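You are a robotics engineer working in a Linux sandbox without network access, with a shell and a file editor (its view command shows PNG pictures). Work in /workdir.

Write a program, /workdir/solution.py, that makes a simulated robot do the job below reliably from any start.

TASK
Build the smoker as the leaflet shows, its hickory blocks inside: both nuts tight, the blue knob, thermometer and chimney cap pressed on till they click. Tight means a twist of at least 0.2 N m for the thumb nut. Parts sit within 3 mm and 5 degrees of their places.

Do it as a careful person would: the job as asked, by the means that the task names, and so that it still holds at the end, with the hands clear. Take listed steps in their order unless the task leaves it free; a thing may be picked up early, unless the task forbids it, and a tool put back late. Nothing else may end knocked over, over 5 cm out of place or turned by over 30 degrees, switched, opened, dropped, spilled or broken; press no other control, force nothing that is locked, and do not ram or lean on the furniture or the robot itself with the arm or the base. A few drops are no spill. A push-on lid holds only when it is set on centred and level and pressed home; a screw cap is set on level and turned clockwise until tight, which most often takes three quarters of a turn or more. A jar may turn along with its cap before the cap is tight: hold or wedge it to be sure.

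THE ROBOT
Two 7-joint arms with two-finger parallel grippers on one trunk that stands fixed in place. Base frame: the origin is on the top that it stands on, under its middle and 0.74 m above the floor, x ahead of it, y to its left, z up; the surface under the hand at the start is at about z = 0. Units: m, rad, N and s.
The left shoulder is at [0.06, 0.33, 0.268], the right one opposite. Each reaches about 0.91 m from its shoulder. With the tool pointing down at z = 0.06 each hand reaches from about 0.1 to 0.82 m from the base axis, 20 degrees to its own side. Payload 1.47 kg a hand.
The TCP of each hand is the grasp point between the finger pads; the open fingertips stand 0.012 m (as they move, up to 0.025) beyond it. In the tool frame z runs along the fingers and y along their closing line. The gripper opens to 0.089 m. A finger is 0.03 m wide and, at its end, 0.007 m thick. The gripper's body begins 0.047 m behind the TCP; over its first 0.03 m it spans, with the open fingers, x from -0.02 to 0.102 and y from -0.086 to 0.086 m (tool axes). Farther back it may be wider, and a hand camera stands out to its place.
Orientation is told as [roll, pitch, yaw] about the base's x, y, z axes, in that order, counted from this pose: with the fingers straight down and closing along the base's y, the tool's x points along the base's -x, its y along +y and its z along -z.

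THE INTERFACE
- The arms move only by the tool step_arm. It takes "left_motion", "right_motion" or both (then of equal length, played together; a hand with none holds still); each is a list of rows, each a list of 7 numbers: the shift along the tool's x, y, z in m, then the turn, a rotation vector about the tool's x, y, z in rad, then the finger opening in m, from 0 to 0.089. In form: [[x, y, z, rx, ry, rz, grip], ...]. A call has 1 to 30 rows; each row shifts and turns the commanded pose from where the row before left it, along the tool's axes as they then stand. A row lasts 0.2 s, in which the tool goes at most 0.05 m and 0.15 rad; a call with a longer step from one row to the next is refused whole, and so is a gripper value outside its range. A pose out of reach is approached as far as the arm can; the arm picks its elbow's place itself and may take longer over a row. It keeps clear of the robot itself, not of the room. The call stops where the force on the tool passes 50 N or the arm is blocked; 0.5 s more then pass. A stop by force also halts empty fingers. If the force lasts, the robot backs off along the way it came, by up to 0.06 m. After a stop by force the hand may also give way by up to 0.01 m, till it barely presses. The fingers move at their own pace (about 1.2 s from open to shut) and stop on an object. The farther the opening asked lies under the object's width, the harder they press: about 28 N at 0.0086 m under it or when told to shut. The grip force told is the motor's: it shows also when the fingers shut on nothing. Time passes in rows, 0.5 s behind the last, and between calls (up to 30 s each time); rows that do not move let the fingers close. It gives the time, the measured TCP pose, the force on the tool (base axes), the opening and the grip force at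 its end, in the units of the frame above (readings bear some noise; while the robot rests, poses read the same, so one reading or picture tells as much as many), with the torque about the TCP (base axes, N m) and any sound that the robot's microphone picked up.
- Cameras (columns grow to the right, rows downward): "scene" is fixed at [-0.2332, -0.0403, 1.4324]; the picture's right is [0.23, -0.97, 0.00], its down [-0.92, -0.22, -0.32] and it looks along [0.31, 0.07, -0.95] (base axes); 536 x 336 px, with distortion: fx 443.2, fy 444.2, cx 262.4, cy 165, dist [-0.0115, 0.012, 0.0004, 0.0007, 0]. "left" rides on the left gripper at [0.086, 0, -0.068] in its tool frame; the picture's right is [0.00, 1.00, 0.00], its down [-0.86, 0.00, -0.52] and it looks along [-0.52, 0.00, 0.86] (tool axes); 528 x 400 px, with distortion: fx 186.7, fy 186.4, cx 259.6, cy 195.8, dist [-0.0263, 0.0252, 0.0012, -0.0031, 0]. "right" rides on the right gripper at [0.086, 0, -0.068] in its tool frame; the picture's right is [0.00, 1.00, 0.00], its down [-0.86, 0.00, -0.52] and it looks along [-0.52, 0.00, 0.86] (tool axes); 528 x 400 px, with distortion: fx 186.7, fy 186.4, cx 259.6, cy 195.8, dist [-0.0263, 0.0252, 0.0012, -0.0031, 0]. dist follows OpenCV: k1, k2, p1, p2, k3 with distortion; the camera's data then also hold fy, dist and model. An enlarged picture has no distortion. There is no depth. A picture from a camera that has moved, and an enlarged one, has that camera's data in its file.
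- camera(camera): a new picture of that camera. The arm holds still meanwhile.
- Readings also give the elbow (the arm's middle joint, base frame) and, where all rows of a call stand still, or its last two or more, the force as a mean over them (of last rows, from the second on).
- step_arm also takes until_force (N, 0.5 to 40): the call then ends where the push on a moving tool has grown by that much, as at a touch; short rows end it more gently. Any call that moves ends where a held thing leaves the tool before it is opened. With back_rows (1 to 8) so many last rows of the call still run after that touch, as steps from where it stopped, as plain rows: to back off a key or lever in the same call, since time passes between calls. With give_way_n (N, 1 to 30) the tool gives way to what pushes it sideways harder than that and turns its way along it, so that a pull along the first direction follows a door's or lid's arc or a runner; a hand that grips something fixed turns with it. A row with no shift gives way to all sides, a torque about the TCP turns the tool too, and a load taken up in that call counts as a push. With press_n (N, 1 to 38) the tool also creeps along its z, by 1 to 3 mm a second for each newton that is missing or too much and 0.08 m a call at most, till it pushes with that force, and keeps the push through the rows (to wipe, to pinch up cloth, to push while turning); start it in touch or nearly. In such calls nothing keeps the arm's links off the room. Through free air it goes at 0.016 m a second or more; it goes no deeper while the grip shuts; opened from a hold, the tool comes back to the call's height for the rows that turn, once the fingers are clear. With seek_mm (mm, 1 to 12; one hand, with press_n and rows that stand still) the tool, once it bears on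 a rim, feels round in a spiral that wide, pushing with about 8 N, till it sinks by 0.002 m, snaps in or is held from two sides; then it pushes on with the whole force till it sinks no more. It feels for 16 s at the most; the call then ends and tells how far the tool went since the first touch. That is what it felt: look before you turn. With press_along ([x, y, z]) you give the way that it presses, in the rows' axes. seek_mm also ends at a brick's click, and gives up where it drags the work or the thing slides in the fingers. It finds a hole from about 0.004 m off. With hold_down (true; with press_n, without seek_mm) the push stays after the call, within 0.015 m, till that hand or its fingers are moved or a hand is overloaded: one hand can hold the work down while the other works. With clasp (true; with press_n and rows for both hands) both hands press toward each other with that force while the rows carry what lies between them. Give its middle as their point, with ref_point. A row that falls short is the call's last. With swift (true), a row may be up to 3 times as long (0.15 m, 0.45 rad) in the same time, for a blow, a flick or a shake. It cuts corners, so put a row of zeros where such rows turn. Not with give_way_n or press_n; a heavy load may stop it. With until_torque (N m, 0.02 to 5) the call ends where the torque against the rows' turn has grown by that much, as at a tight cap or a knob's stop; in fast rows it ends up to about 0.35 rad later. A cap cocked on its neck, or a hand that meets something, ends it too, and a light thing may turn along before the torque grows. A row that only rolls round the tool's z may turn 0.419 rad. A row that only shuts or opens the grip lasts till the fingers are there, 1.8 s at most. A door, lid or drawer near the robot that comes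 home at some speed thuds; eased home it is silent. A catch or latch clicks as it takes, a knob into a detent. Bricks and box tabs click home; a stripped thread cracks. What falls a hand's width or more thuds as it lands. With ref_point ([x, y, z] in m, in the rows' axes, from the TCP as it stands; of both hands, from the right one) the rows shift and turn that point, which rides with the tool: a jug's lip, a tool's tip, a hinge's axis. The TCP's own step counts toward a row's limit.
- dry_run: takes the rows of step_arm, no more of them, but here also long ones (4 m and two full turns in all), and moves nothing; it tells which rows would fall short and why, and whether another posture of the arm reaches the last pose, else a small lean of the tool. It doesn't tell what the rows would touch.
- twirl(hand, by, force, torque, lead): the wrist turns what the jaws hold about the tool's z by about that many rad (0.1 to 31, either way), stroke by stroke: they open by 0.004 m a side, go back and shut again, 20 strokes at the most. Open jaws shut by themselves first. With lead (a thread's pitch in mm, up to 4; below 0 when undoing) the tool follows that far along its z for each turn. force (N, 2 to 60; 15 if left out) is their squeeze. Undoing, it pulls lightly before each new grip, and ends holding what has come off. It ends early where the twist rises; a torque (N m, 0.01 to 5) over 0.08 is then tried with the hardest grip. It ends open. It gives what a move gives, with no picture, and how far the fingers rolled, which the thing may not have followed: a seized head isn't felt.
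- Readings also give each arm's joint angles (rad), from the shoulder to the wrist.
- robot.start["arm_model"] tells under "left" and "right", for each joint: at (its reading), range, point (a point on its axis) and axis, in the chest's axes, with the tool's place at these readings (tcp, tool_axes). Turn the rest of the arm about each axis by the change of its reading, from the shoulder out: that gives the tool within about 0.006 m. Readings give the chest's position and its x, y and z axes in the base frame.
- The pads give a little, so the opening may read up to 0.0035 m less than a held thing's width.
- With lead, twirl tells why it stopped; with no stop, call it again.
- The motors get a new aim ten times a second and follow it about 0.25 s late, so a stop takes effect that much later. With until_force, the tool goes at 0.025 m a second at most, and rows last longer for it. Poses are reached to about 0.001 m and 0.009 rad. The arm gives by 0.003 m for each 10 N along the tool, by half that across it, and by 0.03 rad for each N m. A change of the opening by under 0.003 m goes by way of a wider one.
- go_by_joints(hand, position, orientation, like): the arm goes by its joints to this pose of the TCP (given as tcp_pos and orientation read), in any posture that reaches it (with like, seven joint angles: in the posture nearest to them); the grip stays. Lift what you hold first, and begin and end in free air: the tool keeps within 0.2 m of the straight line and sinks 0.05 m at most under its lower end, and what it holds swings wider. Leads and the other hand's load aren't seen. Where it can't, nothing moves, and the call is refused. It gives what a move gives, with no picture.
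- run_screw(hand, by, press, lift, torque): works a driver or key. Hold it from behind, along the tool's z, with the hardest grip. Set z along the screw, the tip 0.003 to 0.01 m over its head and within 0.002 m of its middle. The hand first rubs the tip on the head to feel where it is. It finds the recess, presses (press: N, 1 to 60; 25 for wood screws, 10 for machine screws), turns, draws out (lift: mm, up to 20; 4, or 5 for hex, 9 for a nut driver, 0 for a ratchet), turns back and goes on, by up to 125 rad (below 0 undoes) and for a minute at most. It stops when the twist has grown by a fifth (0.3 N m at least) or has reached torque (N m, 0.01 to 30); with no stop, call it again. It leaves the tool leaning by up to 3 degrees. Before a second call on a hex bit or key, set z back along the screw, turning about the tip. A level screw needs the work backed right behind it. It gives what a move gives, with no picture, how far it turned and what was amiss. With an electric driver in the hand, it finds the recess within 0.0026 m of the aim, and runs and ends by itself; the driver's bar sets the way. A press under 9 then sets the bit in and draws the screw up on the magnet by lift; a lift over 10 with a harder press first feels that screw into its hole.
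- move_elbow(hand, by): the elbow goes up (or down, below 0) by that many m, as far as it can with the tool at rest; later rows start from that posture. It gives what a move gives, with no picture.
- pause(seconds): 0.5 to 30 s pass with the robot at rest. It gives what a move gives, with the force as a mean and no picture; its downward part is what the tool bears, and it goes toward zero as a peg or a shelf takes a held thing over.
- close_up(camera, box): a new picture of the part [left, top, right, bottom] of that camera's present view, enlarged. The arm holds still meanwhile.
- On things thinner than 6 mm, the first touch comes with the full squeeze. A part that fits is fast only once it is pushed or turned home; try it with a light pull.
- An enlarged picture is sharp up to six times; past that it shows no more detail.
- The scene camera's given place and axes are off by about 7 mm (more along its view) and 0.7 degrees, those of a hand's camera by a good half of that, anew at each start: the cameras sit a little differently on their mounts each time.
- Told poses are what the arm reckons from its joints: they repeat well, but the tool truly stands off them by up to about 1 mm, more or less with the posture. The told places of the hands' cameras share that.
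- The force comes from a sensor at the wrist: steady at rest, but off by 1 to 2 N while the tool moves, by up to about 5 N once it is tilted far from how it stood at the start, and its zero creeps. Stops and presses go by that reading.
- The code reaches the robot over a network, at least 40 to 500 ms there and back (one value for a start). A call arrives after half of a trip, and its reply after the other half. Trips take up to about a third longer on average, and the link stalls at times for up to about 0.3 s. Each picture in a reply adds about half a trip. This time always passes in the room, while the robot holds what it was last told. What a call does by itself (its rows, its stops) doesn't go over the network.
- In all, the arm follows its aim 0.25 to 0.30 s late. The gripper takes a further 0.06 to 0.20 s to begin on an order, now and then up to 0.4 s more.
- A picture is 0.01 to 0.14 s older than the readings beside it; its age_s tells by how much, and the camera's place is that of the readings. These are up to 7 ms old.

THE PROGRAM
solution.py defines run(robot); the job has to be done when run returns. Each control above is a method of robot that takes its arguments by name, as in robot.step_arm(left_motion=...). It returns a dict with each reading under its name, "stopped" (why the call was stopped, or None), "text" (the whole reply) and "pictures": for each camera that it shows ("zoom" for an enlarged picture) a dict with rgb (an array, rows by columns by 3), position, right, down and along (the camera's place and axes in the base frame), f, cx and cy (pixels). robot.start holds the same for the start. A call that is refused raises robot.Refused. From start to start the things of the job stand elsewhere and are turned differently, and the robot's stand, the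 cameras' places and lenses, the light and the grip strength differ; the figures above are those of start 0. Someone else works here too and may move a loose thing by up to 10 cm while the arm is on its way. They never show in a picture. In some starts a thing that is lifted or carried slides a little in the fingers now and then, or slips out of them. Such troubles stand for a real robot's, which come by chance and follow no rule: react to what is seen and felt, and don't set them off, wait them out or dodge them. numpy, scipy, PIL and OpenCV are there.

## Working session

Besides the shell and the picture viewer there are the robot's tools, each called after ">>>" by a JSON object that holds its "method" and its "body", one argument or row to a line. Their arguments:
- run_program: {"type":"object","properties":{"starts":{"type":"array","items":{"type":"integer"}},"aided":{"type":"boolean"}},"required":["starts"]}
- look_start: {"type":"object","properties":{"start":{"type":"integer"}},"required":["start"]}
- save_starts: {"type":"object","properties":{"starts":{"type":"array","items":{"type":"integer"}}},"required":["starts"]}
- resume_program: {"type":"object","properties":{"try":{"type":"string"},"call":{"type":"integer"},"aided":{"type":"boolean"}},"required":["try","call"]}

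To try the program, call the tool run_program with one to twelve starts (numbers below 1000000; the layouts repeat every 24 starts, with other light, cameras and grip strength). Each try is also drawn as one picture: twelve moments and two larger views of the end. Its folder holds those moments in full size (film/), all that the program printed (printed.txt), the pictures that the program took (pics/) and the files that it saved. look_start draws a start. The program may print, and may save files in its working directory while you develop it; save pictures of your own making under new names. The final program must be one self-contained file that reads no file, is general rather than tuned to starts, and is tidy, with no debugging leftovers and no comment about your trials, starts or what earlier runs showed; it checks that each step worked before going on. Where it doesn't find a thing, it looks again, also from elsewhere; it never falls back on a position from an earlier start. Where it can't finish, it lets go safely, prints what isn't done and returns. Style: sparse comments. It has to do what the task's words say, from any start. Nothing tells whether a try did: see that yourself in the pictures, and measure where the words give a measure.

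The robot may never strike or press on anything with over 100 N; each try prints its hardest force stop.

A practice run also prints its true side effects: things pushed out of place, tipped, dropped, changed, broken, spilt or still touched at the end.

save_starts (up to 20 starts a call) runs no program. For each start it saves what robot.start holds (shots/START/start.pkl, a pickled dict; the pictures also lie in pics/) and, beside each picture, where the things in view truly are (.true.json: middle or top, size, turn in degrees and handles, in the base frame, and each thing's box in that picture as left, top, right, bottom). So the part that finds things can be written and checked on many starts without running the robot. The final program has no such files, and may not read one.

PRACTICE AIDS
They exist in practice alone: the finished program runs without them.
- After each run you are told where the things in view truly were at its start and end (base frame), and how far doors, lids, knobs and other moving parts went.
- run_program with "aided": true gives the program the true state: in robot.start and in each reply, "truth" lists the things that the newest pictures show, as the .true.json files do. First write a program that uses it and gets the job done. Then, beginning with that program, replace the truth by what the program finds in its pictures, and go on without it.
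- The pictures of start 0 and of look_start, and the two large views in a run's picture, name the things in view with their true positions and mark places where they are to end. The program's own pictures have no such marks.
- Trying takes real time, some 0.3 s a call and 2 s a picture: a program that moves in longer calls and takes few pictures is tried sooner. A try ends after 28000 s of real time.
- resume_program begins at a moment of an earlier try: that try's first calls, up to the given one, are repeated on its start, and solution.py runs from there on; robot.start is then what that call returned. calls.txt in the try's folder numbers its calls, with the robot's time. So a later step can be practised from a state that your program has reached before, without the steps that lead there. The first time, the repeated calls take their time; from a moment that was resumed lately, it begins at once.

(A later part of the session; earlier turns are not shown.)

```bash
cd /workdir && sed -n 1,300p src/h_job.py
```

```text
# ---------------------------------------------------------------- the job

# Camera stations: x, y towards the arm's own side, and the lean that turns the view forward.
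NEAR_STATIONS = [(0.5, 0.08, 0.26), (0.22, 0.08, 0), (0.38, 0.04, 0), (0.38, 0.24, 0), (0.5, 0.27, 0.26),
                 (0.5, 0.45, 0.26), (0.36, 0.45, 0)]
FAR_STATIONS = [(0.18, 0.62, 0), (0.36, 0.7, 0), (0.48, 0.8, 0.26), (0.5, 0.63, 0.26)]
TABLE_BOUNDS = np.array([[-0.07, -0.9], [0.7, 0.9]])
KIT_SPREAD = 0.55
FREE_SPREAD = 0.85
TALLEST = 0.08
TIGHT = 0.3
PITCH = 1.25


class Job:
    def __init__(self, robot):
        self.robot = robot
        self.arms = [Arm(robot, "right"), Arm(robot, "left")]
        self.table = Table(self.arms)

    def able_arms(self):
        return [arm for arm in self.arms if arm.calibrated] or self.arms

    # ---- moving about

    def way_up(self, arm, T, level, points):
        """The pose at this level that the tool reaches from T: straight up, or backward if that has more room."""
        def hindrance(top):
            line = np.linspace(T, top, 6)[1:]
            barred = arm.chain.solve(top) is None or min(map(arm.chain.off_pillars, line)) < 0
            return barred - self.table.gaps(np.vstack([apply(on, points) for on in line]), arm.load, 0.03).min()

        rise = max(level - T[2, 3], 0)
        return min([raised(T, rise), backed(T, rise / max(-T[2, 2], 0.4))], key=hindrance)

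    def crowding(self, arm, q, points):
        """From 0, where the arm has all the room it needs in this posture, to 1 and more where it has none."""
        chain, T = arm.chain, arm.chain.forward(q)[0]
        points = np.vstack([apply(T, points), chain.underside(q)])
        room = min(self.table.gaps(points, arm.load, 0.03).min(), 0.03 + self.table.over_hills(points).min() / 2,
                   0.015 + chain.off_pillars(T), 0.012 + chain.off_other_arm(q) / 3)
        return (1 - room / 0.03) ** 3

    def route(self, arm, goal):
        """The lowest way over everything: poses to go through by the joints, and the postures on the way."""
        chain, points = arm.chain, arm.bulk()[::3]
        best, lowest = (np.inf, None, None), max(min(arm.aim[2, 3], goal[2, 3]), TALLEST + points[:, 2].max())
        for level in np.arange(min(lowest, 0.38), 0.39, 0.025):
            a, b = (self.way_up(arm, T, level, points) for T in (arm.aim, goal))
            poses = [a, chain.eased(a), chain.eased(b), b]
            postures = [chain.solve(T) for T in poses]
            if level <= arm.aim[2, 3] or (postures[0] is None and best[1] is None):
                postures[0] = arm.q
            for chosen in ((0, 3), (0, 1, 3), (0, 2, 3), (0, 1, 2, 3)):
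                stops = [postures[k] for k in chosen]
                if any(q is None for q in stops):
                    continue
                path = np.vstack([np.linspace(p, q, 3 + int(norm(q - p) / 0.2)) for p, q in zip(stops, stops[1:])])
                crowding = sum(self.crowding(arm, q, points) for q in path)
                best = cheapest([best, (crowding + level + 0.07 * len(chosen), [poses[k] for k in chosen], path)])
                if crowding < 0.07:
                    break
            if best[0] < level + 0.165:
                break
        if best[1] is None:
            raise Trouble("a pose is out of reach")
        log_route(self, arm, best, points)  #D
        return best[1:]

    def make_way(self, idle, bones):
        def room(q):
            return norm(idle.chain.bones(q)[:, None] - bones).min()

        if room(idle.q) > 0.22:
            return
        limit = max([0.5] + [idle.outward * thing.T[1, 3] + FREE_SPREAD for thing in self.table.smoker[:1]])
        rests = []
        for bearing in np.radians([0, 18, 36, 54, 72, 90]):
            for radius in (0.4, 0.35, 0.48):
                T = pose(*idle.chain.shoulder[:2], 0.32, idle.outward * bearing) @ pose(radius, yaw=PI) @ DOWN
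                camera = apply(T, MOUNT[:3, 3])
                if camera[0] < 0.56 and idle.outward * camera[1] < limit:
                    rests.append((min(room(idle.chain.solve(T)), 0.27) - 0.01 * bearing, T))
        for gain, T in sorted(rests, key=lambda rest: -rest[0])[:3]:
            log("make way", idle.side, room(idle.q), gain, T[:3, 3])  #D
            if gain <= room(idle.q) or self.reaches(idle, T, ask=False):
                return

    def travel(self, arm, goal, ask=True):
        arm.setbacks.append(goal)
        poses, path = self.route(arm, goal)
        if poses[0][2, 3] > arm.aim[2, 3] + MM:
            self.rise(arm, poses[0])
        if ask:
            self.make_way(self.arms[arm is self.arms[0]], np.vstack([arm.chain.bones(q) for q in path[1:]]))
        for T in poses[1:]:
            self.went(arm, arm.hop(T))
        if goal[2, 3] < arm.aim[2, 3] - MM:
            self.went(arm, arm.glide(goal))
        arm.setbacks.pop()

    def rise(self, arm, T, pace=0.025):
        self.went(arm, arm.glide(T, pace) or arm.stopped == SHORT and arm.T[2, 3] > T[2, 3] - 0.02)

    def reaches(self, arm, goal, ask=True):
        try:
            self.travel(arm, goal, ask)
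        except Trouble:
            log("not reached", arm.side, goal[:3, 3], arm.stopped)  #D
            return False
        return True

    def went(self, arm, arrived=True):
        if arm.load and not arm.holds():
            raise Trouble(f"the {arm.load.kind.name} slipped out of the fingers")
        if not arrived:
            raise Trouble(f"the {arm.side} arm was stopped: {arm.stopped}")

    def over(self, arm, goal):
        """The tool's pose with the load over its goal, and both clear of everything."""
        T, points = raised(goal @ inv(arm.hold), 0.025), arm.bulk()
        for _ in range(30):
            if self.table.gaps(apply(T, points), arm.load, 0.02).min() >= 0.02:
                break
            T = raised(T, 5 * MM)
        return T

    # ---- finding the parts

    def glance(self, arm, stations, height=0.38):
        views = []
        for x, y, lean in stations:
            T = pose(x, y * arm.outward, height, PI) @ twist([0, 0, 0, 0, lean, 0]) @ DOWN @ pose(*-MOUNT[:3, 3])
            if self.reaches(arm, T):
                views.append(arm.view([108, 0, 412, 230], self.table.fixtures))
        return views

    def by_the_kit(self, arm, stations):
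        middle = [thing.T[1, 3] for thing in self.table.smoker[:1]]
        return [s for s in stations if any(abs(s[1] * arm.outward - y) < KIT_SPREAD for y in middle)]

    def search(self, views, kinds, bounds=TABLE_BOUNDS):
        chart = Chart(views, *bounds)
        sightings = [sighting for kind in kinds for sighting in chart.sightings(kind)]
        self.table.map_out(views)
        self.table.enter(sightings)
        self.table.map_out([])
        log_search(self, sightings)  #D

    def calibrate(self, arm, survey):
        """Finds how the arm's camera truly sits, from pictures of a large part taken all round."""
        shoulder = arm.chain.shoulder[:2]
        for thing in sorted(self.table.smoker + self.table.loose, key=lambda thing: (
                abs(norm(thing.T[:2, 3] - shoulder) - 0.4) + 0.1 * (thing.kind is not FIREBOX))):
            bearing = np.arctan2(*(thing.T[:2, 3] - shoulder)[::-1])
            views, points = [], apply(thing.T, thing.shape.points)
            for turn, aside, z in ((-2.3, 0.06, 0.22), (-0.8, -0.03, 0.13), (0.8, 0.06, 0.22), (2.3, -0.03, 0.13)):
                if self.reaches(arm, pose(*thing.T[:2, 3], z, bearing + turn + PI) @ pose(0, aside) @ DOWN):
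                    views.append(arm.view_of(points, self.table.fixtures, 15 * MM))
            if len(views) < 3:
                continue
            distant = [view for view in survey if view.shows(points).mean() > 0.8]
            correction, T, borne = max(
                (calibrate(thing.shape, T, views + distant, inv(MOUNT) @ pose(z=z * MM) @ MOUNT)
                 for T in both_ways(thing.kind, thing.T) for z in range(-12, 13, 4)),
                key=lambda trial: trial[2][:len(views)].sum())
            log("calibration", arm.side, thing.kind.name, untwist(correction) / MM, untwist(T) / MM, borne[:len(views)])  #D
            if borne[:len(views)].mean() > 0.52 and borne[:len(views)].min() > 0.42:
                arm.correct_camera(correction)
                thing.T = arm.shift @ T
                for view in survey:
                    view.T = arm.shift @ view.T @ correction
                return

    def explore(self):
        views = {}
        for arm in self.arms:
            views[arm] = self.glance(arm, NEAR_STATIONS)
            arm.wood = wood_tone(views[arm])
            for view in views[arm]:
                view.wood = arm.wood
        self.search(sum(views.values(), []), [FIREBOX, BODY, LID, DRIP_PAN, WOOD_PAN])
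        for arm in self.arms:
            views[arm] += self.glance(arm, self.by_the_kit(arm, FAR_STATIONS))
            self.calibrate(arm, views[arm])
        self.table.loose, self.table.smoker = [], []
        self.search(sum(views.values(), []), KIT)
        log_explored(self, sum(views.values(), []))  #D
        for aside in (0.06, -0.05):
            if self.table.missing():
                self.search_anew(aside)
        if not self.table.smoker:
            raise Trouble("no firebox was found")

    def search_anew(self, aside, fallen=None):
        views = []
        for arm in self.arms:
            stations = [(x - aside / 2, y - abs(aside), lean) for x, y, lean in NEAR_STATIONS] + FAR_STATIONS
            views += self.glance(arm, self.by_the_kit(arm, stations) or stations[:3], 0.35)
        log_views(views)  #D
        self.search(views, [kind for kind in KIT if kind is not fallen])
        if fallen:
            self.search_fallen(fallen, views, TABLE_BOUNDS)

    def views_around(self, T):
        """Pictures of the table around a place, first by the arm that is better placed."""
        x, y = T[:2, 3]
        for arm in sorted(self.arms, key=lambda arm: abs(norm(T[:2, 3] - arm.chain.shoulder[:2]) - 0.3)):
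            stations = [(min(x + dx, 0.5), (y + dy) * arm.outward, 0.26 * (x + dx > 0.5))
                        for dx, dy in ((0.14, -0.07), (0.04, 0), (0.14, 0.07))]
            views = self.glance(arm, self.by_the_kit(arm, stations), 0.35)
            log_views(views)  #D
            yield views

    def search_near(self, thing, fell):
        """Looks for a loose part around the place where it was last."""
        kinds = {other.kind for other in [thing, *self.table.loose] if apart(other.T, thing.T) < 0.25}
        bounds = np.clip(thing.T[:2, 3] + [[-0.25], [0.25]], *TABLE_BOUNDS)
        for views in self.views_around(thing.T):
            self.search(views, [kind for kind in KIT if kind in kinds and not (fell and kind is thing.kind)], bounds)
            if thing.kind not in self.table.missing() or self.search_fallen(thing.kind, views, bounds):
                return

    def search_fallen(self, kind, views, bounds):
        guesses = self.table.fallen(kind, views, *bounds)
        for _ in range(3):
            near = [guess for guess in guesses if norm(guess.middle() - guesses[0].middle()) < 0.025]
            if near and self.look_closely(near[0], [guess.T for guess in near[:8]], views):
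                self.table.loose.append(near[0])
                return True
            guesses = [guess for guess in guesses if guess not in near]
        return False

    def look_closely(self, thing, guesses, distant=()):
        """Tries these poses of a part against pictures from three sides; tells whether one of them holds."""
        kind, shape, thing.T, views = thing.kind, thing.shape, guesses[0], []
        arm, stations = viewpoints(self.table, self.able_arms(), thing)
        points, blinds = apply(thing.T, shape.points), self.table.fixtures + self.table.solids(thing)
        for _ in range(5):
            if stations and len(views) < 3 and self.reaches(arm, stations[0]):
                views.append(arm.view_of(points, blinds, 15 * MM))
            stations = [T for T in stations if apart(T @ MOUNT, stations[0] @ MOUNT) > 0.11]
        views, about = views or distant, pose(*thing.middle())
        guesses = guesses + [about @ pose(yaw=PI) @ inv(about) @ T for T in guesses if abs(T[2, 2]) < 0.5]
        fits = [settle(shape, slide(shape, T, views, 7 * MM, 0.2), views, ASKEW, blurs=blurs)
                for T in guesses for blurs in (BLURS, (4, 2, *BLURS))]
        T = max(fits, key=lambda T: evidence(shape, T, views) * (1 if tilt_of(T) < 0.6 else 0.9))
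        on_table = abs(T[2, 3]) + tilt_of(T) * kind.radius < 3 * MM
        log_close(thing, fits, T, views)  #D
        thing.T = levelled(T, 0) if on_table else T
        return support(shape, T, views) - 0.3 * off_hue(kind, T, views) > 0.45

    def search_smoker(self):
        """Looks for the whole smoker around the place where it was last."""
        top = [part for part in self.table.smoker if part.kind in (FIREBOX, BODY, LID)][-1]
        whole = self.table.whole(top)
        for views in self.views_around(top.T):
            found = Chart(views, top.T[:2, 3] - 0.25, top.T[:2, 3] + 0.25, top.T[2, 3]).candidates(top.kind, 4)
            found = [T @ pose(yaw=PI * (T[:2, 0] @ top.T[:2, 0] < 0)) for _, T in found]
            found = [settle(whole, slide(whole, T, views, 5 * MM, 0.03), views, LYING) for T in found]
            T = max(found, key=lambda T: support(whole, T, views))
            log("smoker search", untwist(inv(top.T) @ T) / MM, support(whole, T, views), support(top.shape, T, views))  #D
            if support(top.shape, T, views) > 0.42:
                return self.table.move_smoker(T @ inv(top.T))

    def measure(self, arm, thing, reach):
        """The part's pose in a new picture, and how well the picture bears it out."""
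        shape, others = thing.shape, self.table.solids(thing)
        views = [arm.view_of(apply(thing.T, shape.points), self.table.fixtures + others, reach + 4 * MM)]
        T = settle(shape, slide(shape, thing.T, views, reach, 0.05), views, LYING, blurs=BLURS)
        log_fit("measure", thing, T, views)  #D
        return T, support(shape, T, views), views

    def measure_smoker(self, arm, base, earlier=()):
        """Finds the smoker as a whole, and then this part of it, in a new picture and in earlier ones that agree."""
        firebox = self.table.smoker[0]
        whole = self.table.whole(firebox)
        blinds = self.table.fixtures + [(thing.shape, thing.T) for thing in self.table.loose]
        view = arm.view_of(apply(base.T, base.shape.points), blinds, max(0.085 - base.kind.radius, 0.01))
        fits = []
        for views, reach in (([*earlier, view], 0), ([view], 25 * MM)):
            T = slide(whole, firebox.T, views, reach, 0.15) if reach else firebox.T
            move = settle(whole, slide(whole, T, views, 8 * MM, 0.05), views, LYING, blurs=(1, 0.5)) @ inv(firebox.T)
            others = [(part.shape, move @ part.T) for part in self.table.smoker if part is not base]
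            T = slide(base.shape, move @ base.T, views, 3.5 * MM, 0.015, others)
            T = settle(base.shape, T, views, LYING, others, (0.5, 0.25, 0.15))
            fits.append((support(base.shape, T, [view], others) - 2 * reach, T, move))
            if fits[0][0] > 0.55:
                break
        borne, T, move = max(fits, key=lambda fit: fit[0])
        log_fit("smoker", base, T, views, borne, untwist(T)[[0, 1, 5]] / MM)  #D
        if borne < 0.4:
            raise SmokerMoved("the smoker is not where it was")
        self.table.move_smoker(move)
        base.T = T
        return view

    def inspect(self, carry, base):
```

```bash
cd /workdir && sed -n 300,570p src/h_job.py
```

```text
    def inspect(self, carry, base):
        """Looks at the smoker with the empty hand, for a large part will hide much of it."""
        arm, tool = carry.arm, at_height(carry.target @ carry.tool, base.T[2, 3] + base.shape.top() + 0.11)
        centred = pose(*base.T[:2, 3], tool[2, 3], yaw_of(tool @ DOWN)) @ pose(0.025) @ DOWN
        self.travel(arm, tool if arm.chain.solve(raised(centred, 0.02)) is None else centred)
        arm.fingers(WIDEST)
        return self.measure_smoker(arm, base)

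    def measure_load(self, arm):
        """Finds how the part sits in the fingers, and later whether it has slid or swung in them."""
        thing, shape = arm.load, arm.load.shape
        points = apply(arm.load_pose(), shape.points)
        views = [arm.view_of(np.vstack([points, points - [0, 0, 8 * MM]]), self.table.solids(thing))]
        thing.T = T = arm.load_pose()
        if sum(len(traces.points) for traces in trace(views, shape, T, MM)) < 20:
            return
        if arm.evidence is None:
            across = np.vstack([np.c_[MM * arm.T[:3, :2].T, np.zeros((2, 3))], LYING[2] / 2])
            T = fit = settle(shape, T, views, across, blurs=BLURS)
            arm.evidence = evidence(shape, T, views)
        else:
            fit = slipped(thing, arm.T @ pose(z=0.012), views)
            slid, still = evidence(shape, fit, views), evidence(shape, T, views)
            moved = norm(apply(fit, shape.points) - apply(T, shape.points)).max()
            if moved > 2.2 * MM and slid > max(still / 0.6, 0.4 * arm.evidence):
                log("SLID", untwist(inv(T) @ fit) / MM, arm.evidence, still, slid)  #D
                T = fit
        log_fit("load", thing, fit, views, "y", (inv(arm.T) @ T)[1, 3] / MM)  #D
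        if support(shape, fit, views) < (0.33 if thing.kind.large else 0.5):
            raise Trouble(f"the {thing.kind.name} does not sit right in the fingers")
        thing.T, arm.hold = T, inv(arm.T) @ T

    # ---- handling the parts

    def pick(self, carry, thing):
        arm, thing.T = carry.arm, carry.source
        arm.setbacks.append(thing.T @ carry.tool)
        if not self.reaches(arm, backed(thing.T @ carry.tool, 0.07)):
            raise OutOfReach(f"the {arm.side} hand did not get to the {thing.kind.name}")
        arm.fingers(carry.widen(self.table, thing, thing.T))
        T, borne, views = self.measure(arm, thing, 8 * MM)
        turned = (inv(T) @ right_way_round(thing.kind, T, views))[0, 0] < 0
        if turned or borne - 0.1 * min(off_colour(thing.kind, T, views), 3) < 0.42:
            raise Trouble(f"the {thing.kind.name} is not where it was")
        thing.T = carry.source = T
        near, tool = backed(T @ carry.tool, 0.045), T @ carry.tool
        if not arm.can_glide(near, tool, raised(tool, 0.03)):
            raise OutOfReach(f"the {arm.side} hand cannot take the {thing.kind.name} this way")
        self.went(arm, arm.glide(near))
        self.went(arm, arm.glide(tool, until_force=8))
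        arm.fingers(0)
        log("gripped", arm.width / MM, arm.force)  #D
        if not arm.holds():
            raise Trouble(f"the fingers missed the {thing.kind.name}")
        arm.load, arm.hold, arm.evidence = thing, inv(arm.T) @ T, None
        self.measure_load(arm)
        arm.setbacks.pop()
        self.rise(arm, raised(arm.aim, 0.03), 0.015)
        drop_hook(self, arm)  #D

    def hover(self, arm, goal):
        """Brings the load over its goal so that the camera sees both."""
        back = 0.04 * (arm.load.kind is LID)
        self.travel(arm, self.over(arm, goal) @ pose(-1.5 * back, 0, -back))
        self.measure_load(arm)

    def lower(self, arm, goal, force=5, beyond=5 * MM, pace=2.5 * MM):
        """Lowers the load till it bears; gives its height over the goal."""
        arm.glide(raised(goal @ inv(arm.hold), -beyond), pace, until_force=force)
        log("touch", force, untwist(inv(goal) @ arm.load_pose()) / MM, arm.force, said(arm))  #D
        self.went(arm)
        return arm.load_pose()[2, 3] - goal[2, 3]

    def insert(self, arm, goal, step):
        """Lowers the load into its seat, feeling for the way in if it bears on a rim; tells whether it is in."""
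        seat, last = goal, np.inf
        for _ in range(3):
            if self.lower(arm, goal) > step.caught or step.kind.large:
                self.measure_load(arm)
            T = arm.load_pose()
            if "snap" in arm.heard or step.holds(T, seat):
                return True
            if T[2, 3] > last - 1.5 * MM or tilt_of(T) * step.kind.radius > 5 * MM or apart(T, goal) > 2.5 * MM:
                break
            last = T[2, 3]
            if step.kind.large:
                arm.jiggle()
            else:
                arm.seek()
            log("seek", untwist(inv(goal) @ arm.load_pose()) / MM, arm.force, said(arm))  #D
            self.went(arm)
            goal = at_height(arm.aim @ arm.hold, goal[2, 3])
        return False

    def click(self, arm, goal):
        for force in (8, 16, 26):
            if "snap" not in arm.heard:
                self.lower(arm, at_height(arm.aim @ arm.hold, goal[2, 3]), force, (3 + force / 3) * MM, 5 * MM)
        arm.glide(at_height(arm.aim, (goal @ inv(arm.hold))[2, 3]))
        return "snap" in arm.heard

    def tighten(self, arm):
        """Runs the nut down its stud and tells whether it is tight; one that jams or spins is turned off again."""
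        centred = levelled(arm.load_pose(), arm.load_pose()[2, 3]) @ arm.carry.tool @ pose(0, -arm.hold[1, 3])
        if norm(untwist(inv(centred) @ arm.T) * [1, 1, 0.5, 0.04, 0.04, 0]) > 1.5 * MM:
            log("recentre", untwist(inv(centred) @ arm.T) / MM)  #D
            arm.fingers(arm.carry.opening)
            arm.glide(centred)
        for rounds in range(1, 6):
            arm.twirl(15, torque=TIGHT, lead=PITCH)
            log("twirl", arm.T[:3, 3] / MM, arm.force, said(arm))  #D
            if "torque asked for" in arm.text:
                break
        if 1 < rounds < 5:
            return True
        for _ in range(min(rounds, 3)):
            arm.twirl(-15, lead=-PITCH)
        arm.fingers(0)
        self.went(arm)
        return False

    def fasten(self, arm, goal, step):
        if step.fastening == "click":
            return self.click(arm, goal)
        return step.fastening != "thread" or self.tighten(arm)

    def release(self, arm):
        thing, arm.load = arm.load, None
        thing.T = arm.load_pose()
        arm.fingers(arm.carry.widen(self.table, thing, thing.T))
        arm.glide(raised(arm.aim, 0.07))

    def fit(self, carry, thing, base, step):
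        """Takes the part, seats it, and makes it fast or looks whether it lies right."""
        arm, place = carry.arm, inv(base.T) @ carry.target
        earlier = [self.inspect(carry, base)] if thing.kind.large else []
        self.pick(carry, thing)
        arm.setbacks.append(carry.target @ carry.tool)
        for attempt in range(3):
            self.hover(arm, base.T @ place)
            self.measure_smoker(arm, base, earlier if attempt < 2 else [])
            if attempt == 0: base.T = base.T @ pose(*OPT.get('off', (0, 0)))  #D
            goal, arm.heard = base.T @ place, ""
            above = self.over(arm, goal)
            if norm(untwist(inv(above) @ goal @ carry.tool)[3:]) > 0.35:
                break
            self.went(arm, arm.glide(above))
            drop_hook(self, arm, True)  #D
            if self.insert(arm, goal, step) and self.fasten(arm, goal, step):
                self.release(arm)
                if step.fastening:
                    return
                thing.T = levelled(thing.T, goal[2, 3])
                T, borne, _ = self.measure(arm, thing, 3 * MM)
                if borne > 0.5 and apart(T, thing.T) < 3.5 * MM:
                    return
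                raise Trouble(f"the {thing.kind.name} may not lie right")
            self.went(arm, arm.glide(at_height(arm.aim, above[2, 3]), pace=0.01))
        raise Trouble(f"the {thing.kind.name} does not go into its place")

    def relay(self, carry, thing):
        arm, goal = carry.arm, carry.target
        self.pick(carry, thing)
        self.hover(arm, goal)
        self.went(arm, arm.glide(self.over(arm, goal)))
        self.lower(arm, goal)
        self.release(arm)
        thing.T = goal

    def unload(self, arm):
        """Frees the hand; what it still holds goes back to where it was taken."""
        if arm.load and arm.holds():
            tool = arm.carry.source @ arm.carry.tool
            if apart(tool, arm.aim) > 3 * MM and not self.reaches(arm, raised(tool, 0.06)):
                tool = at_height(arm.aim, tool[2, 3])
            if arm.holds():
                arm.glide(tool, until_force=5)
        if arm.load:
            arm.load.T, arm.load = arm.load_pose(), None
        arm.fingers(max(arm.carry.opening, min(arm.width + 5 * MM, WIDEST)))
        if self.table.gaps(apply(arm.T, arm.bulk())).min() < 0.02:
            arm.glide(backed(arm.aim, 0.05))

    def recover(self, thing, seat, step, fell):
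        """Finds a part again; tells whether it lies in its seat and needs no more."""
        self.table.loose.remove(thing)
        last = thing.T
        if fell and apart(last, seat) < 0.03:
            if self.look_closely(thing, [levelled(last, seat[2, 3] + rise * MM) for rise in (0, 6, 12, 20)]):
                self.table.loose.append(thing)
                return step.holds(thing.T, seat) and not step.fastening
        self.search_near(Thing(thing.kind, last), fell)
        return False

    def next_part(self, kind, base):
        for aside in (0.03, -0.05, 0.06):
            if not any(thing.kind is kind for thing in self.table.loose):
                self.search_anew(aside, kind)
        things = [thing for thing in self.table.loose if thing.kind is kind]
        if not things:
            raise Trouble(f"no {kind.name} was found")
        return min(things, key=lambda thing: apart(thing.T, base.T) - thing.tipped())

    def attempt(self, thing, base, step):
        """Moves the part on, to its seat if that can be done; tells whether it is fitted."""
        carry, direct = plan(self.table, self.able_arms(), thing, base.T @ step.seat, step.fastening == "thread")
        if not carry:
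            print(f"no hand can get at the {thing.kind.name} as it seems to lie")
            return self.recover(thing, base.T @ step.seat, step, True)
        log_plan(self, thing, carry, direct)  #D
        arm, fell = carry.arm, thing.tipped()
        arm.carry, arm.hold = carry, None
        try:
            if direct:
                self.fit(carry, thing, base, step)
                return True
            self.relay(carry, thing)
            if not fell:
                return False
        except OutOfReach as trouble:
            print(trouble)
            log("TROUBLE", trouble, said(arm), arm.T[:3, 3] / MM)  #D
            return False
        except Trouble as trouble:
            print(trouble)
            log("TROUBLE", trouble, said(arm), arm.T[:3, 3] / MM)  #D
            fell = fell or arm.hold is not None or len(arm.setbacks) > 1
            self.unload(arm)
            if isinstance(trouble, SmokerMoved):
                self.search_smoker()
        return self.recover(thing, base.T @ step.seat, step, fell)

    def mount(self, step):
        base = next(thing for thing in self.table.smoker if thing.kind is step.base)
        for arm in self.arms:
            arm.setbacks.clear()
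        for _ in range(12):
            thing = self.next_part(step.kind, base)
            if self.attempt(thing, base, step):
                thing.T = base.T @ step.seat
                self.table.loose.remove(thing)
                self.table.smoker.append(thing)
                return
        raise Trouble(f"the {step.kind.name} could not be fitted")

    def withdraw(self):
        for arm in self.arms:
            if arm.load:
                self.unload(arm)
            if arm.aim[2, 3] < 0.3:
                arm.glide(at_height(arm.aim, 0.3))


def run(robot):
    job = Job(robot)
    job = start_hook(job)  #D
    try:
        job.explore()
        for step in STEPS[len(job.table.smoker) - 1:]:
            step_hook(job)  #D
            job.mount(step)
        print("The smoker is built.")
        log("BUILT")  #D
    except (Trouble, robot.Refused) as trouble:
        left = STEPS[max(len(job.table.smoker) - 1, 0):]
        print(f"Stopped: {trouble}. Not fitted: {', '.join(step.kind.name for step in left)}.")
        log("GAVE UP", trouble)  #D
    job.withdraw()
```

```bash
cd /workdir && cat src/a_base.py src/c_parts.py; cat dev/hooks.py
```

```text
"""Builds the tabletop smoker of the leaflet with two arms and their hand cameras."""
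from copy import copy
from functools import lru_cache
from itertools import product

import cv2
import numpy as np
from scipy import fft, ndimage
from scipy.optimize import least_squares
from scipy.spatial.transform import Rotation

MM = 0.001
PI = np.pi
PIXEL_SHIFT = 0.5
WIDEST = 0.089
DOWN = np.diag([-1.0, 1, -1, 1])
UPRIGHT = np.eye(4)


class Trouble(Exception):
    """A step did not come off."""


class SmokerMoved(Trouble):
    """The smoker is not where it was last seen."""


class OutOfReach(Trouble):
    """A hand did not get to a part, which it has not touched."""


# ---------------------------------------------------------------- poses

def pose(x=0.0, y=0.0, z=0.0, yaw=0.0):
    c, s = np.cos(yaw), np.sin(yaw)
    return np.array([[c, -s, 0, x], [s, c, 0, y], [0, 0, 1, z], [0, 0, 0, 1.0]])


def twist(v):
    """The pose of a shift v[:3] and a rotation vector v[3:6]."""
    T = pose(*v[:3])
    T[:3, :3] = cv2.Rodrigues(np.array(v[3:6], float))[0]
    return T


def untwist(T):
    return np.r_[T[:3, 3], Rotation.from_matrix(T[:3, :3]).as_rotvec()]


def inv(T):
    out = np.eye(4)
    out[:3, :3] = T[:3, :3].T
    out[:3, 3] = -T[:3, :3].T @ T[:3, 3]
    return out


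def apply(T, points):
    return np.asarray(points) @ T[:3, :3].T + T[:3, 3]


def raised(T, dz):
    return pose(z=dz) @ T


def at_height(T, z):
    return raised(T, z - T[2, 3])


def levelled(T, z):
    return pose(*T[:2, 3], z, yaw_of(T))


def backed(T, distance):
    return T @ pose(z=-distance)


def yaw_of(T):
    return np.arctan2(T[1, 0], T[0, 0])


def tilt_of(T):
    return np.arccos(np.clip(T[2, 2], -1, 1))


def wrap(angle, period=2 * PI):
    return (angle + period / 2) % period - period / 2


def cheapest(options):
    return min(options, key=lambda option: option[0])


def norm(v):
    return np.linalg.norm(v, axis=-1)


def apart(A, B):
    return norm(A[:2, 3] - B[:2, 3])



# ---------------------------------------------------------------- the kit

def firebox_shape():
    s = Shape().tray(179.6, 124.7, 2.7, 10, 47).walls(176, 122, 7, 10, 40).solid(176, 121, 0, 14.3)
    s.walls(134.6, 64.5, 3.5, 14, 20).rect(134.6, 64.5, 20)
    return s.box(40, 43, 10, 20.3, y=-84).barrel(8, 20, 30, y=-88).barrel(6, 30, 32.5, y=-88).ring(6, 32.5, y=-88)


def pan_shape():
    s = Shape(3).tray(124, 54, 2.8, 0, 18).solid(124, 54, 0, 4)
    for x in (-30.3, 0, 30.3):
        s.solid(2.5, 50, 0, 14, x).line([x - 1.25, -24, 14], [x - 1.25, 24, 14])
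        s.line([x + 1.25, -24, 14], [x + 1.25, 24, 14])
    return s


def body_shape():
    s = Shape().tray(172, 116.8, 2.9, 0, 70)
    for side in (-1, 1):
        s.solid(166, 8, 46, 50, y=side * 51.5).line([-83, side * 47.5, 50], [83, side * 47.5, 50])
        s.solid(12, 111, 15, 18.5, x=side * 77).line([side * 71, -28, 18.5], [side * 71, 28, 18.5])
    return s


def grate_shape():
    s = Shape(3).tray(80, 108, 4, 0, 4).box(4, 31, 4, 24)
    for x in np.arange(-2, 3) * 12.1:
        s.solid(3, 100, 0.5, 2, x).line([x - 1.6, -50, 2], [x - 1.6, 50, 2]).line([x + 1.6, -50, 2], [x + 1.6, 50, 2])
    return s


def lid_shape():
    s = Shape(3).box(180.3, 125.1, 0, 18)
    for x in (-35, 35):
        s.barrel(8, 18, 62, x).barrel(6, 62, 65, x).ring(8, 18, x).ring(6, 65, x)
    s.barrel(21, 18, 29, 64, 36).barrel(17, 29, 33.3, 64, 36).ring(21, 18, 64, 36).ring(14.8, 33.3, 64, 36)
    return s.barrel(8, 18, 25, -60, -36).barrel(6, 25, 27, -60, -36).ring(8, 18, -60, -36)


class Grip:
    """A way to hold a part (mm): its width there, how low the fingertips may come on it, and the hand's place."""

    def __init__(self, width, floor, yaw=0.0, x=0, y=0, cost=0.0):
        self.width, self.cost = width * MM, cost
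        self.T = pose(yaw=yaw) @ pose(x * MM, y * MM, floor * MM)

    def tool(self, lean):
        """The tool's pose on the part, leaning about the closing line; far over, the fingers' low corners grip."""
        rise = 15 * MM * abs(np.sin(lean))
        beyond = (rise - 5 * MM) / np.tan(lean) if rise > 5 * MM else 0
        return self.T @ twist([-beyond, 0, rise, 0, lean, 0]) @ DOWN @ pose(z=-tip_depth(self.width))


class Kind:
    """A kind of part.

    period: the turn that maps it onto itself, 0 if it is round; level: the height of its outline;
    colour: the tones of its top less those of the table.
    """

    def __init__(self, name, count, period, level, colour, shape, *grips):
        self.name, self.count, self.period, self.level = name, count, period, level * MM
        self.colour, self.shape, self.grips = np.array(colour), shape, grips
        self.radius = norm(shape.points[:, :2]).max()
        self.large = self.radius > 0.05
        self.turns = [pose(yaw=yaw) for yaw in np.arange(0, 2 * PI - 0.01, period or PI / 12)]
        grid = np.mgrid[-0.8:0.8:9j, -0.8:0.8:9j].reshape(2, -1).T * shape.points[:, :2].max(0)
        grid = np.vstack([grid, shape.boxes.mean(1)[:, :2]])
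        tops = shape.heights(grid)
        self.face = np.c_[grid, tops][tops > 0]
        self.middle = np.array([0, 0, shape.top() / 2])
        shape.round = not period

    def rests(self):
        """The poses in which the part can come to lie; only upright for those that the hands cannot turn over."""
        rests, skin = [UPRIGHT], self.shape.skin()
        for axis in np.eye(3)[:0 if self.radius > 0.03 else 1 if self.shape.round else 2]:
            poses = [twist([0, 0, 0, *axis * angle]) @ pose(*-self.middle) for angle in np.linspace(0, PI, 91)]
            heights = np.array([-apply(T, skin)[:, 2].min() for T in poses])
            stable = np.flatnonzero(heights == ndimage.minimum_filter1d(heights, 5))
            rests += [raised(poses[k], heights[k]) for k in stable if k and (k < 90 or self not in (BLOCK, SPACER))]
        return rests

    def outline(self, rest):
        """The edges by which the part is sought from above, and their directions."""
        points, tangents = self.shape.points, self.shape.tangents
        chosen = (abs(points[:, 2] - self.level) < 1.5 * MM) & (tangents[:, 2] == 0)
        if rest is not UPRIGHT:
            points, tangents = self.shape.edges_from(apply(inv(rest), [0, 0, 1]))
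            chosen = abs(tangents @ rest[2, :3]) < 0.8
        return apply(rest, points[chosen]), tangents[chosen] @ rest[:3, :3].T


FIREBOX = Kind("firebox", 1, 2 * PI, 47, (-0.52, -0.22, -0.34), firebox_shape())
BODY = Kind("body", 1, PI, 70, (-0.22, 0.48, -0.03), body_shape(),
            Grip(3, 28, PI / 2, y=-84.5), Grip(3, 28, -PI / 2, y=84.5),
            Grip(3, 57.5, 0, y=57, cost=6), Grip(3, 57.5, PI, y=-57, cost=6))
LID = Kind("lid", 1, 2 * PI, 18, (-0.38, 0.74, 0.06), lid_shape(), Grip(78, 22, PI / 2), Grip(78, 22, -PI / 2))
DRIP_PAN = Kind("drip pan", 1, PI, 18, (0.19, -0.21, -0.36),
                Shape(3).tray(162, 56, 2.8, 0, 18).solid(162, 56, 0, 3.8).box(39, 3.6, 3.8, 29), Grip(3.6, 8))
WOOD_PAN = Kind("wood pan", 1, PI, 18, (0.02, -0.24, -0.41), pan_shape(),
                Grip(54, 8), Grip(54, 8, x=40, cost=5), Grip(54, 8, x=-40, cost=5), Grip(2.8, 6, PI / 2, cost=10))
GRATE = Kind("grate", 2, PI, 3, (0.11, -0.18, -0.29), grate_shape(), Grip(4, 7, PI / 2))
BAR = Kind("bar", 1, PI, 12, (-0.2, 0.13, 0.08),
           Shape(2).box(95.8, 21.6, 0, 12).ring(9.7, 12, -35).ring(9.7, 12, 35),
           Grip(22, 2.5), Grip(22, 2, x=30, cost=8), Grip(22, 2, x=-30, cost=8))
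PIPE = Kind("pipe", 1, 0, 55, (-0.17, -0.14, -0.26),
            Shape(2).drum(29, 4, 55).ring(22.4, 55).drum(36, 0, 4), Grip(29, 28), Grip(29, 14, x=10, cost=6))
THERMOMETER = Kind("thermometer", 1, 0, 20, (0.54, -0.23, -0.35),
                   Shape(2).drum(37.3, 9, 20.6).barrel(26, 0, 9).ring(26, 0).ring(8.6, 0),
                   Grip(38, 6), Grip(38, 2.5, x=5, cost=6))
CAP = Kind("cap", 1, 0, 21, (-0.5, -0.25, -0.4),
           Shape(2).drum(42, 19.3, 21.3).drum(32, 7, 19.3).barrel(21, 2, 7).solid(8, 8, 21, 30),
           Grip(42, 10), Grip(42, 2.5, x=7, cost=6))
KNOB = Kind("knob", 1, 0, 20, (-0.17, -0.65, -1.05),
            Shape(2).barrel(25.6, 0, 18).barrel(22, 18, 19.7).ring(25.6, 0).ring(24.4, 19.6).ring(8.6, 0),
            Grip(26, 4))
NUT = Kind("nut", 2, 0, 15, (-0.54, -0.22, -0.39),
           Shape(2).drum(26.4, 4, 15).ring(8.6, 15).barrel(18, 0, 4).ring(18, 0).ring(8.6, 0), Grip(26.3, 3.5))
SPACER = Kind("spacer", 2, 0, 20, (0.11, -0.19, -0.33),
              Shape(2).drum(18, 0, 20.3).ring(9, 20.3).ring(9, 0), Grip(18, 4))
BLOCK = Kind("block", 4, PI, 27, (-0.02, 0.06, 0.06), Shape(2).box(24, 43.4, 1, 27),
             Grip(44, 16.5), Grip(24, 16.5, PI / 2),
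             *(Grip(width, floor, yaw, side * x, cost=5) for side in (-1, 1) for width, floor, yaw, x in (
                 (44, 7, 0, 12), (24, 10, PI / 2, 15), (49.5, 12, 0.5, 4), (49.5, 12, -0.5, 4))))
KIT = [FIREBOX, BODY, LID, DRIP_PAN, WOOD_PAN, GRATE, BAR, PIPE, THERMOMETER, CAP, KNOB, NUT, SPACER, BLOCK]


class Step:
    """A step of the leaflet: a part, the part that it goes on, its seat there (mm) and how it is made fast.

    caught: a part that comes to rest lower than this over its seat has found its way in.
    """

    def __init__(self, kind, base, x, y, z, fastening=None, caught=2.8):
        self.kind, self.base, self.seat = kind, base, pose(x * MM, y * MM, z * MM)
        self.fastening, self.caught = fastening, caught * MM

    def holds(self, T, seat):
        """Whether a part at this pose is down in its seat, which then keeps it in place."""
        turn = abs(wrap(yaw_of(T) - yaw_of(seat), self.kind.period)) if self.kind.period else 0
        height = T[2, 3] - seat[2, 3] + 0.5 * tilt_of(T) * self.kind.radius
        return -5 * MM < height < self.caught and apart(T, seat) < 10 * MM and max(turn, tilt_of(T)) < 0.15


STEPS = [
    Step(KNOB, FIREBOX, 0, -88, 20, "click", 7.5),
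    Step(WOOD_PAN, FIREBOX, 0, 0, 14),
    *(Step(BLOCK, WOOD_PAN, x, 0, 4) for x in (-45.4, -15.15, 15.15, 45.4)),
    Step(BODY, FIREBOX, 0, 0, 40),
    Step(DRIP_PAN, BODY, 0, 0, 18.5),
    *(Step(GRATE, BODY, x, 0, 50) for x in (-42.25, 42.25)),
    Step(LID, BODY, 0, 0, 63.5),
    *(Step(SPACER, LID, x, 0, 18) for x in (-35, 35)),
    Step(BAR, LID, 0, 0, 38),
    *(Step(NUT, LID, x, 0, 50, "thread", 10.5) for x in (-35, 35)),
    Step(THERMOMETER, LID, -60, -36, 18, "click", 6.2),
    Step(PIPE, LID, 64, 36, 18),
    Step(CAP, PIPE, 0, 0, 48, "click", 5.5),
]


import pickle, time, os, re
from PIL import Image
np.set_printoptions(suppress=True, linewidth=250, precision=2)
DEV = dict(n=0, calls=0, t=0.0, t0=time.time(), job=None)
OPT = eval(open('/workdir/dev/opt.txt').read())
def log(*a):
    print('[%d %.0f %.0f]' % (DEV['calls'], DEV['t'], time.time() - DEV['t0']), *[np.round(x, 1) if isinstance(x, np.ndarray) and abs(x).max(initial=0) > 2 else round(float(x), 3) if isinstance(x, (float, np.floating)) else x for x in a], file=open('log.txt', 'a'))
def said(arm):
    return [l.replace("the force on the tool changed by as much as was asked; the commanded pose now lies on the row's line, as far along as the tool got", 'F') for l in arm.text.split('\n') if l and not l.startswith(('left', 'right', 'chest', 'time', 'head pan'))]
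class Counting:
    def __init__(s, r): s.r = r; s.start = r.start; s.Refused = r.Refused
    def __getattr__(s, n):
        def f(**k):
            DEV['calls'] += 1
            r = getattr(s.r, n)(**k); DEV['t'] = r.get('time_s', DEV['t'])
            if n in ('step_arm', 'go_by_joints') and (re.search('thud|crack|slid|left the', r['text']) or r['stopped'] and not ('until_force' in k or 'press_n' in k)): log('NOTE', [l for l in r['text'].split('\n') if l and not l.startswith(('left', 'right', 'chest', 'time', 'head pan'))])
            return r
        return f
def overlay(v, items, scale=1):
    im = v.rgb.copy()
    for shape, T in items:
        for t in trace([v], shape, T, 0.001):
            uv = v.project(apply(T, t.points))[0]; n = t.matches(T, 0.00035)[1]
            for q, k in zip(uv, n): cv2.circle(im, (int(q[0] * 16), int(q[1] * 16)), 16, (0, 255, 0) if k > 0.4 else (255, 0, 255), -1, cv2.LINE_AA, 4)
    return im
def pack(v): return dict(rgb=v.rgb, f=v.f, centre=v.centre, T=v.T, wood=v.wood, blinds=[(s.boxes, s.drums, T) for s, T in v.blinds])
def log_route(job, arm, best, points):
    c = arm.chain; Ts = [c.forward(q)[0] for q in best[2]]
    r = np.array([min(job.table.gaps(apply(T, points), arm.load, 0.03).min() for T in Ts), min(job.table.over_hills(np.vstack([apply(T, points), c.underside(q)])).min() for T, q in zip(Ts, best[2])), min(map(c.off_pillars, Ts)), min(map(c.off_other_arm, best[2]))])
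    if (r < [0.012, -0.035, 0, 0.01]).any(): log('route gap/hills/pillar/other', arm.side, r / MM, best[0], len(best[1]))
def log_views(views):
    DEV['n'] += 1
    pickle.dump([pack(v) for v in views], open('views%03d.pkl' % DEV['n'], 'wb'))
    if views: Image.fromarray(np.hstack([v.rgb for v in views])).save('views%03d.jpg' % DEV['n'], quality=90)
def log_refusal(arm, T, refusal):
    log('REFUSED', arm.side, refusal, 'from', untwist(arm.T @ DOWN) / MM, 'to', untwist(T @ DOWN) / MM, [a.q.round(2).tolist() for a in DEV['job'].arms], arm.chain.solve(T).round(2).tolist())
def log_fit(tag, thing, T, views, *more):
    DEV['n'] += 1; name = 'fit%03d_%s_%s' % (DEV['n'], tag, thing.kind.name.replace(' ', '_'))
    log(' ', name, untwist(inv(thing.T) @ T) / MM, 'sup', support(thing.shape, T, views), *(more or ('col', off_colour(thing.kind, T, views))))
    Image.fromarray(overlay(views[-1], [(thing.shape, T)])).save(name + '.jpg', quality=90)
    pickle.dump(dict(views=[pack(v) for v in views], T0=thing.T, T=T, kind=thing.kind.name, arms=[(a.side, a.T, a.width, a.hold if a.load else None) for a in DEV['job'].arms]), open(name + '.pkl', 'wb'))
def log_search(job, sightings):
    things = job.table.loose + job.table.smoker
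    log('search', ' '.join('%s %.2f' % (t.kind.name, s) for s, t in sightings if t in things), '| rest', ' '.join('%s %.2f' % (t.kind.name, s) for s, t in sorted(sightings, key=lambda x: -x[0]) if t not in things and s > 0.7 and not any(o.covers(t) or t.covers(o) for o in things)), '| missing', [k.name for k in job.table.missing()])
def log_fallen(found):
    log('fallen', ' | '.join('%.2f (%.0f %.0f %.0f) %.0f' % (s, *t.middle() / MM, np.degrees(tilt_of(t.T))) for s, t in sorted(found, key=lambda x: -x[0])[:6]))
def log_close(thing, fits, T, views):
    DEV['n'] += 1; name = 'close%03d_%s' % (DEV['n'], thing.kind.name.replace(' ', '_'))
    log('CLOSE', name, apply(T, thing.kind.middle) / MM, 'tilt', np.degrees(tilt_of(T)), 'sup', support(thing.shape, T, views), 'hue', off_hue(thing.kind, T, views), len(views), [(round(np.degrees(tilt_of(f))), round(evidence(thing.shape, f, views))) for f in fits])
    if views: Image.fromarray(np.hstack([overlay(v, [(thing.shape, T)]) for v in views])).save(name + '.jpg', quality=90)
    pickle.dump(dict(views=[pack(v) for v in views], T0=thing.T, T=T, fits=fits, kind=thing.kind.name), open(name + '.pkl', 'wb'))
def drop_hook(job, arm, at_seat=False):
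    n = len(job.table.smoker) - 1; d = OPT.get('drop', {}).get(n)
    if not d or (d[0] == 'seat') != at_seat: return
    del OPT['drop'][n]
    if at_seat: arm.glide(pose(*d[1:]) @ arm.aim)
    else:
        x, y, z, lean = d
        if x is None: x, y = handy_spots(job.table, arm.load, [arm])[0]
        c = Carry(arm, arm.carry.grip, lean); T = c.easiest(job.table, arm.load, pose(x, y, z), ALL_ROUND)[1]
        job.travel(arm, T @ c.tool)
    arm.fingers(arm.carry.opening); arm.fingers(0); log('EV dropped', arm.T[:3, 3] / MM); job.went(arm)
def log_explored(job, views):
    pickle.dump([pack(v) for v in views], open('survey.pkl', 'wb'))
def log_plan(job, thing, c, direct):
    log('PLAN', thing.kind.name, thing.T[:2, 3].round(3).tolist(), c.arm.side, 'lean', round(np.degrees(c.lean)), 'w', c.grip.width, 'direct' if direct else 'RELAY', c.strain(job.table, thing, c.source), c.strain(job.table, thing, c.target))
def step_hook(job):
    t = job.table; n = len(t.smoker) - 1
    pickle.dump(dict(calls=DEV['calls'], loose=[(x.kind.name, x.T) for x in t.loose], smoker=[(x.kind.name, x.T) for x in t.smoker], hills=t.hills, room=t.elbow_room, bare=t.bare,
                     arms=[{k: getattr(a, k) for k in ('aim', 'opening', 'shift', 'correction', 'mount', 'wood', 'calibrated')} for a in job.arms]), open('state%02d.pkl' % n, 'wb'))
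    log('STEP', n)
    if n >= OPT.get('stop', 99): raise SystemExit
def start_hook(job):
    DEV['job'] = job
    job.robot = Counting(job.robot)
    for a in job.arms: a.robot = job.robot
    if job.robot.start.get('time_s', 1) > 0.5:
        s = pickle.load(open(OPT['state'], 'rb')); K = {k.name: k for k in KIT}; t = job.table
        t.loose = [Thing(K[n], T) for n, T in s['loose']]; t.smoker = [Thing(K[n], T) for n, T in s['smoker']]; t.hills, t.elbow_room, t.bare = s['hills'], s['room'], s['bare']
        for a, d in zip(job.arms, s['arms']): a.__dict__.update(d)
        job.explore = lambda: None; DEV['calls'] += s['calls'] + 1
    return job
plain_run = run
def run(robot):
    if robot.start.get('time_s', 1) > 0.5:
        first = pickle.load(open(os.path.dirname(OPT['state']) + '/first.pkl', 'rb'))
        robot.start = {**robot.pause(seconds=0.5), 'arm_model': first['arm_model'], 'pictures': first['pictures']}
    pickle.dump({k: robot.start[k] for k in ('arm_model', 'pictures')}, open('first.pkl', 'wb'))
    try: plain_run(robot)
    except SystemExit: pass
    except Exception:
        import traceback; log('CRASH', traceback.format_exc()); print('crashed')
```

```bash
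cd /workdir && cat dev/lc dev/lg dev/tr; grep -n "STEP\|TROUBLE\|PLAN" runs/026_start102/log.txt | tail -32 | cut -c1-330
```

```text
#!/usr/bin/env python3
import sys,re
r,a,b=sys.argv[1],int(sys.argv[2]),int(sys.argv[3]); w=int(sys.argv[4]) if len(sys.argv)>4 else 240
print('==',r)
for l in open('/workdir/runs/%s/log.txt'%r):
    m=re.match(r'\[(\d+) ',l)
    if m and a<=int(m[1])<=b: print(re.sub(' +',' ',l.rstrip())[:w])
#!/bin/bash
# lg run from to [width]
sed -n "/STEP $2\$/,/STEP $3\$/p" /workdir/runs/$1/log.txt | cut -d']' -f2- | sed 's/  */ /g; s/stopped in row [0-9]* (\(left\|right\) hand)//' | sed "s/'head pan[^']*',* *//" | cut -c1-${4:-150} | grep -v 'make way'
#!/bin/bash
for d in /workdir/runs/$1_start*; do echo == $d $(( ${d##*start} % 24 )); grep -h "TROUBLE\|CLOSE\|REFUSED\|not reached\|fallen\|GAVE\|SLID\|NOTE\|RELAY\|seek\|CRASH\|recentre" $d/log.txt | sed 's/  */ /g' | cut -c1-${2:-260} | head -${3:-30}; done
51:[153 292 589] PLAN block [0.133, 0.131] right lean 10 w 0.044 direct 0.994 2.945
60:[174 327 632] STEP 4
61:[174 327 633] PLAN block [0.303, 0.003] right lean 0 w 0.044 direct 0.146 2.93
69:[193 355 668] STEP 5
70:[193 355 669] PLAN block [0.536, 0.06] left lean -10 w 0.044 direct 0.084 3.079
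79:[215 394 712] STEP 6
80:[215 394 712] PLAN body [0.429, 0.023] left lean 0 w 0.003 direct 0.08 0.039
90:[238 429 760] STEP 7
91:[238 429 760] PLAN drip pan [0.513, 0.224] left lean 0 w 0.004 direct 1.958 0.539
101:[260 464 815] STEP 8
102:[260 464 815] PLAN grate [0.393, 0.528] left lean 0 w 0.004 direct 0.03 0.089
112:[283 499 870] STEP 9
113:[283 499 870] PLAN grate [0.418, 0.669] left lean 0 w 0.004 direct 0.079 0.057
123:[305 533 921] STEP 10
124:[305 533 921] PLAN lid [0.128, 0.611] left lean 0 w 0.078 direct 0.273 0.103
134:[327 570 976] STEP 11
135:[327 570 980] PLAN spacer [0.433, 0.342] left lean -10 w 0.018 direct 0.002 2.229
143:[346 601 1028] STEP 12
144:[346 601 1029] PLAN spacer [0.499, 0.605] left lean 0 w 0.018 direct 0.004 2.183
152:[365 630 1078] STEP 13
153:[365 630 1078] PLAN bar [0.24, 0.068] left lean 0 w 0.022 direct 0.083 0.169
161:[385 659 1129] STEP 14
162:[385 659 1129] PLAN nut [0.523, 0.398] left lean 0 w 0.026 direct 0.247 1.379
172:[406 841 1580] STEP 15
173:[406 841 1582] PLAN nut [0.092, 0.218] right lean -20 w 0.026 RELAY 2.308 0.003
179:[418 863 1616] TROUBLE the right arm was stopped: it fell short [] [ 92.8 210.7  91. ]
190:[448 916 1703] PLAN nut [0.092, 0.218] right lean -20 w 0.026 RELAY 2.295 0.019
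196:[461 945 1746] TROUBLE the right arm was stopped: it fell short [] [ 92.1 212.4  90.6]
207:[491 997 1838] PLAN nut [0.092, 0.217] right lean -20 w 0.026 RELAY 2.274 0.003
213:[504 1025 1886] TROUBLE the right arm was stopped: it fell short [] [ 94.5 211.   93.6]
224:[533 1077 1980] PLAN nut [0.091, 0.218] right lean -20 w 0.026 RELAY 2.307 0.059
230:[546 1107 2025] TROUBLE the right arm was stopped: it fell short [] [ 92.  211.7  90.5]
```

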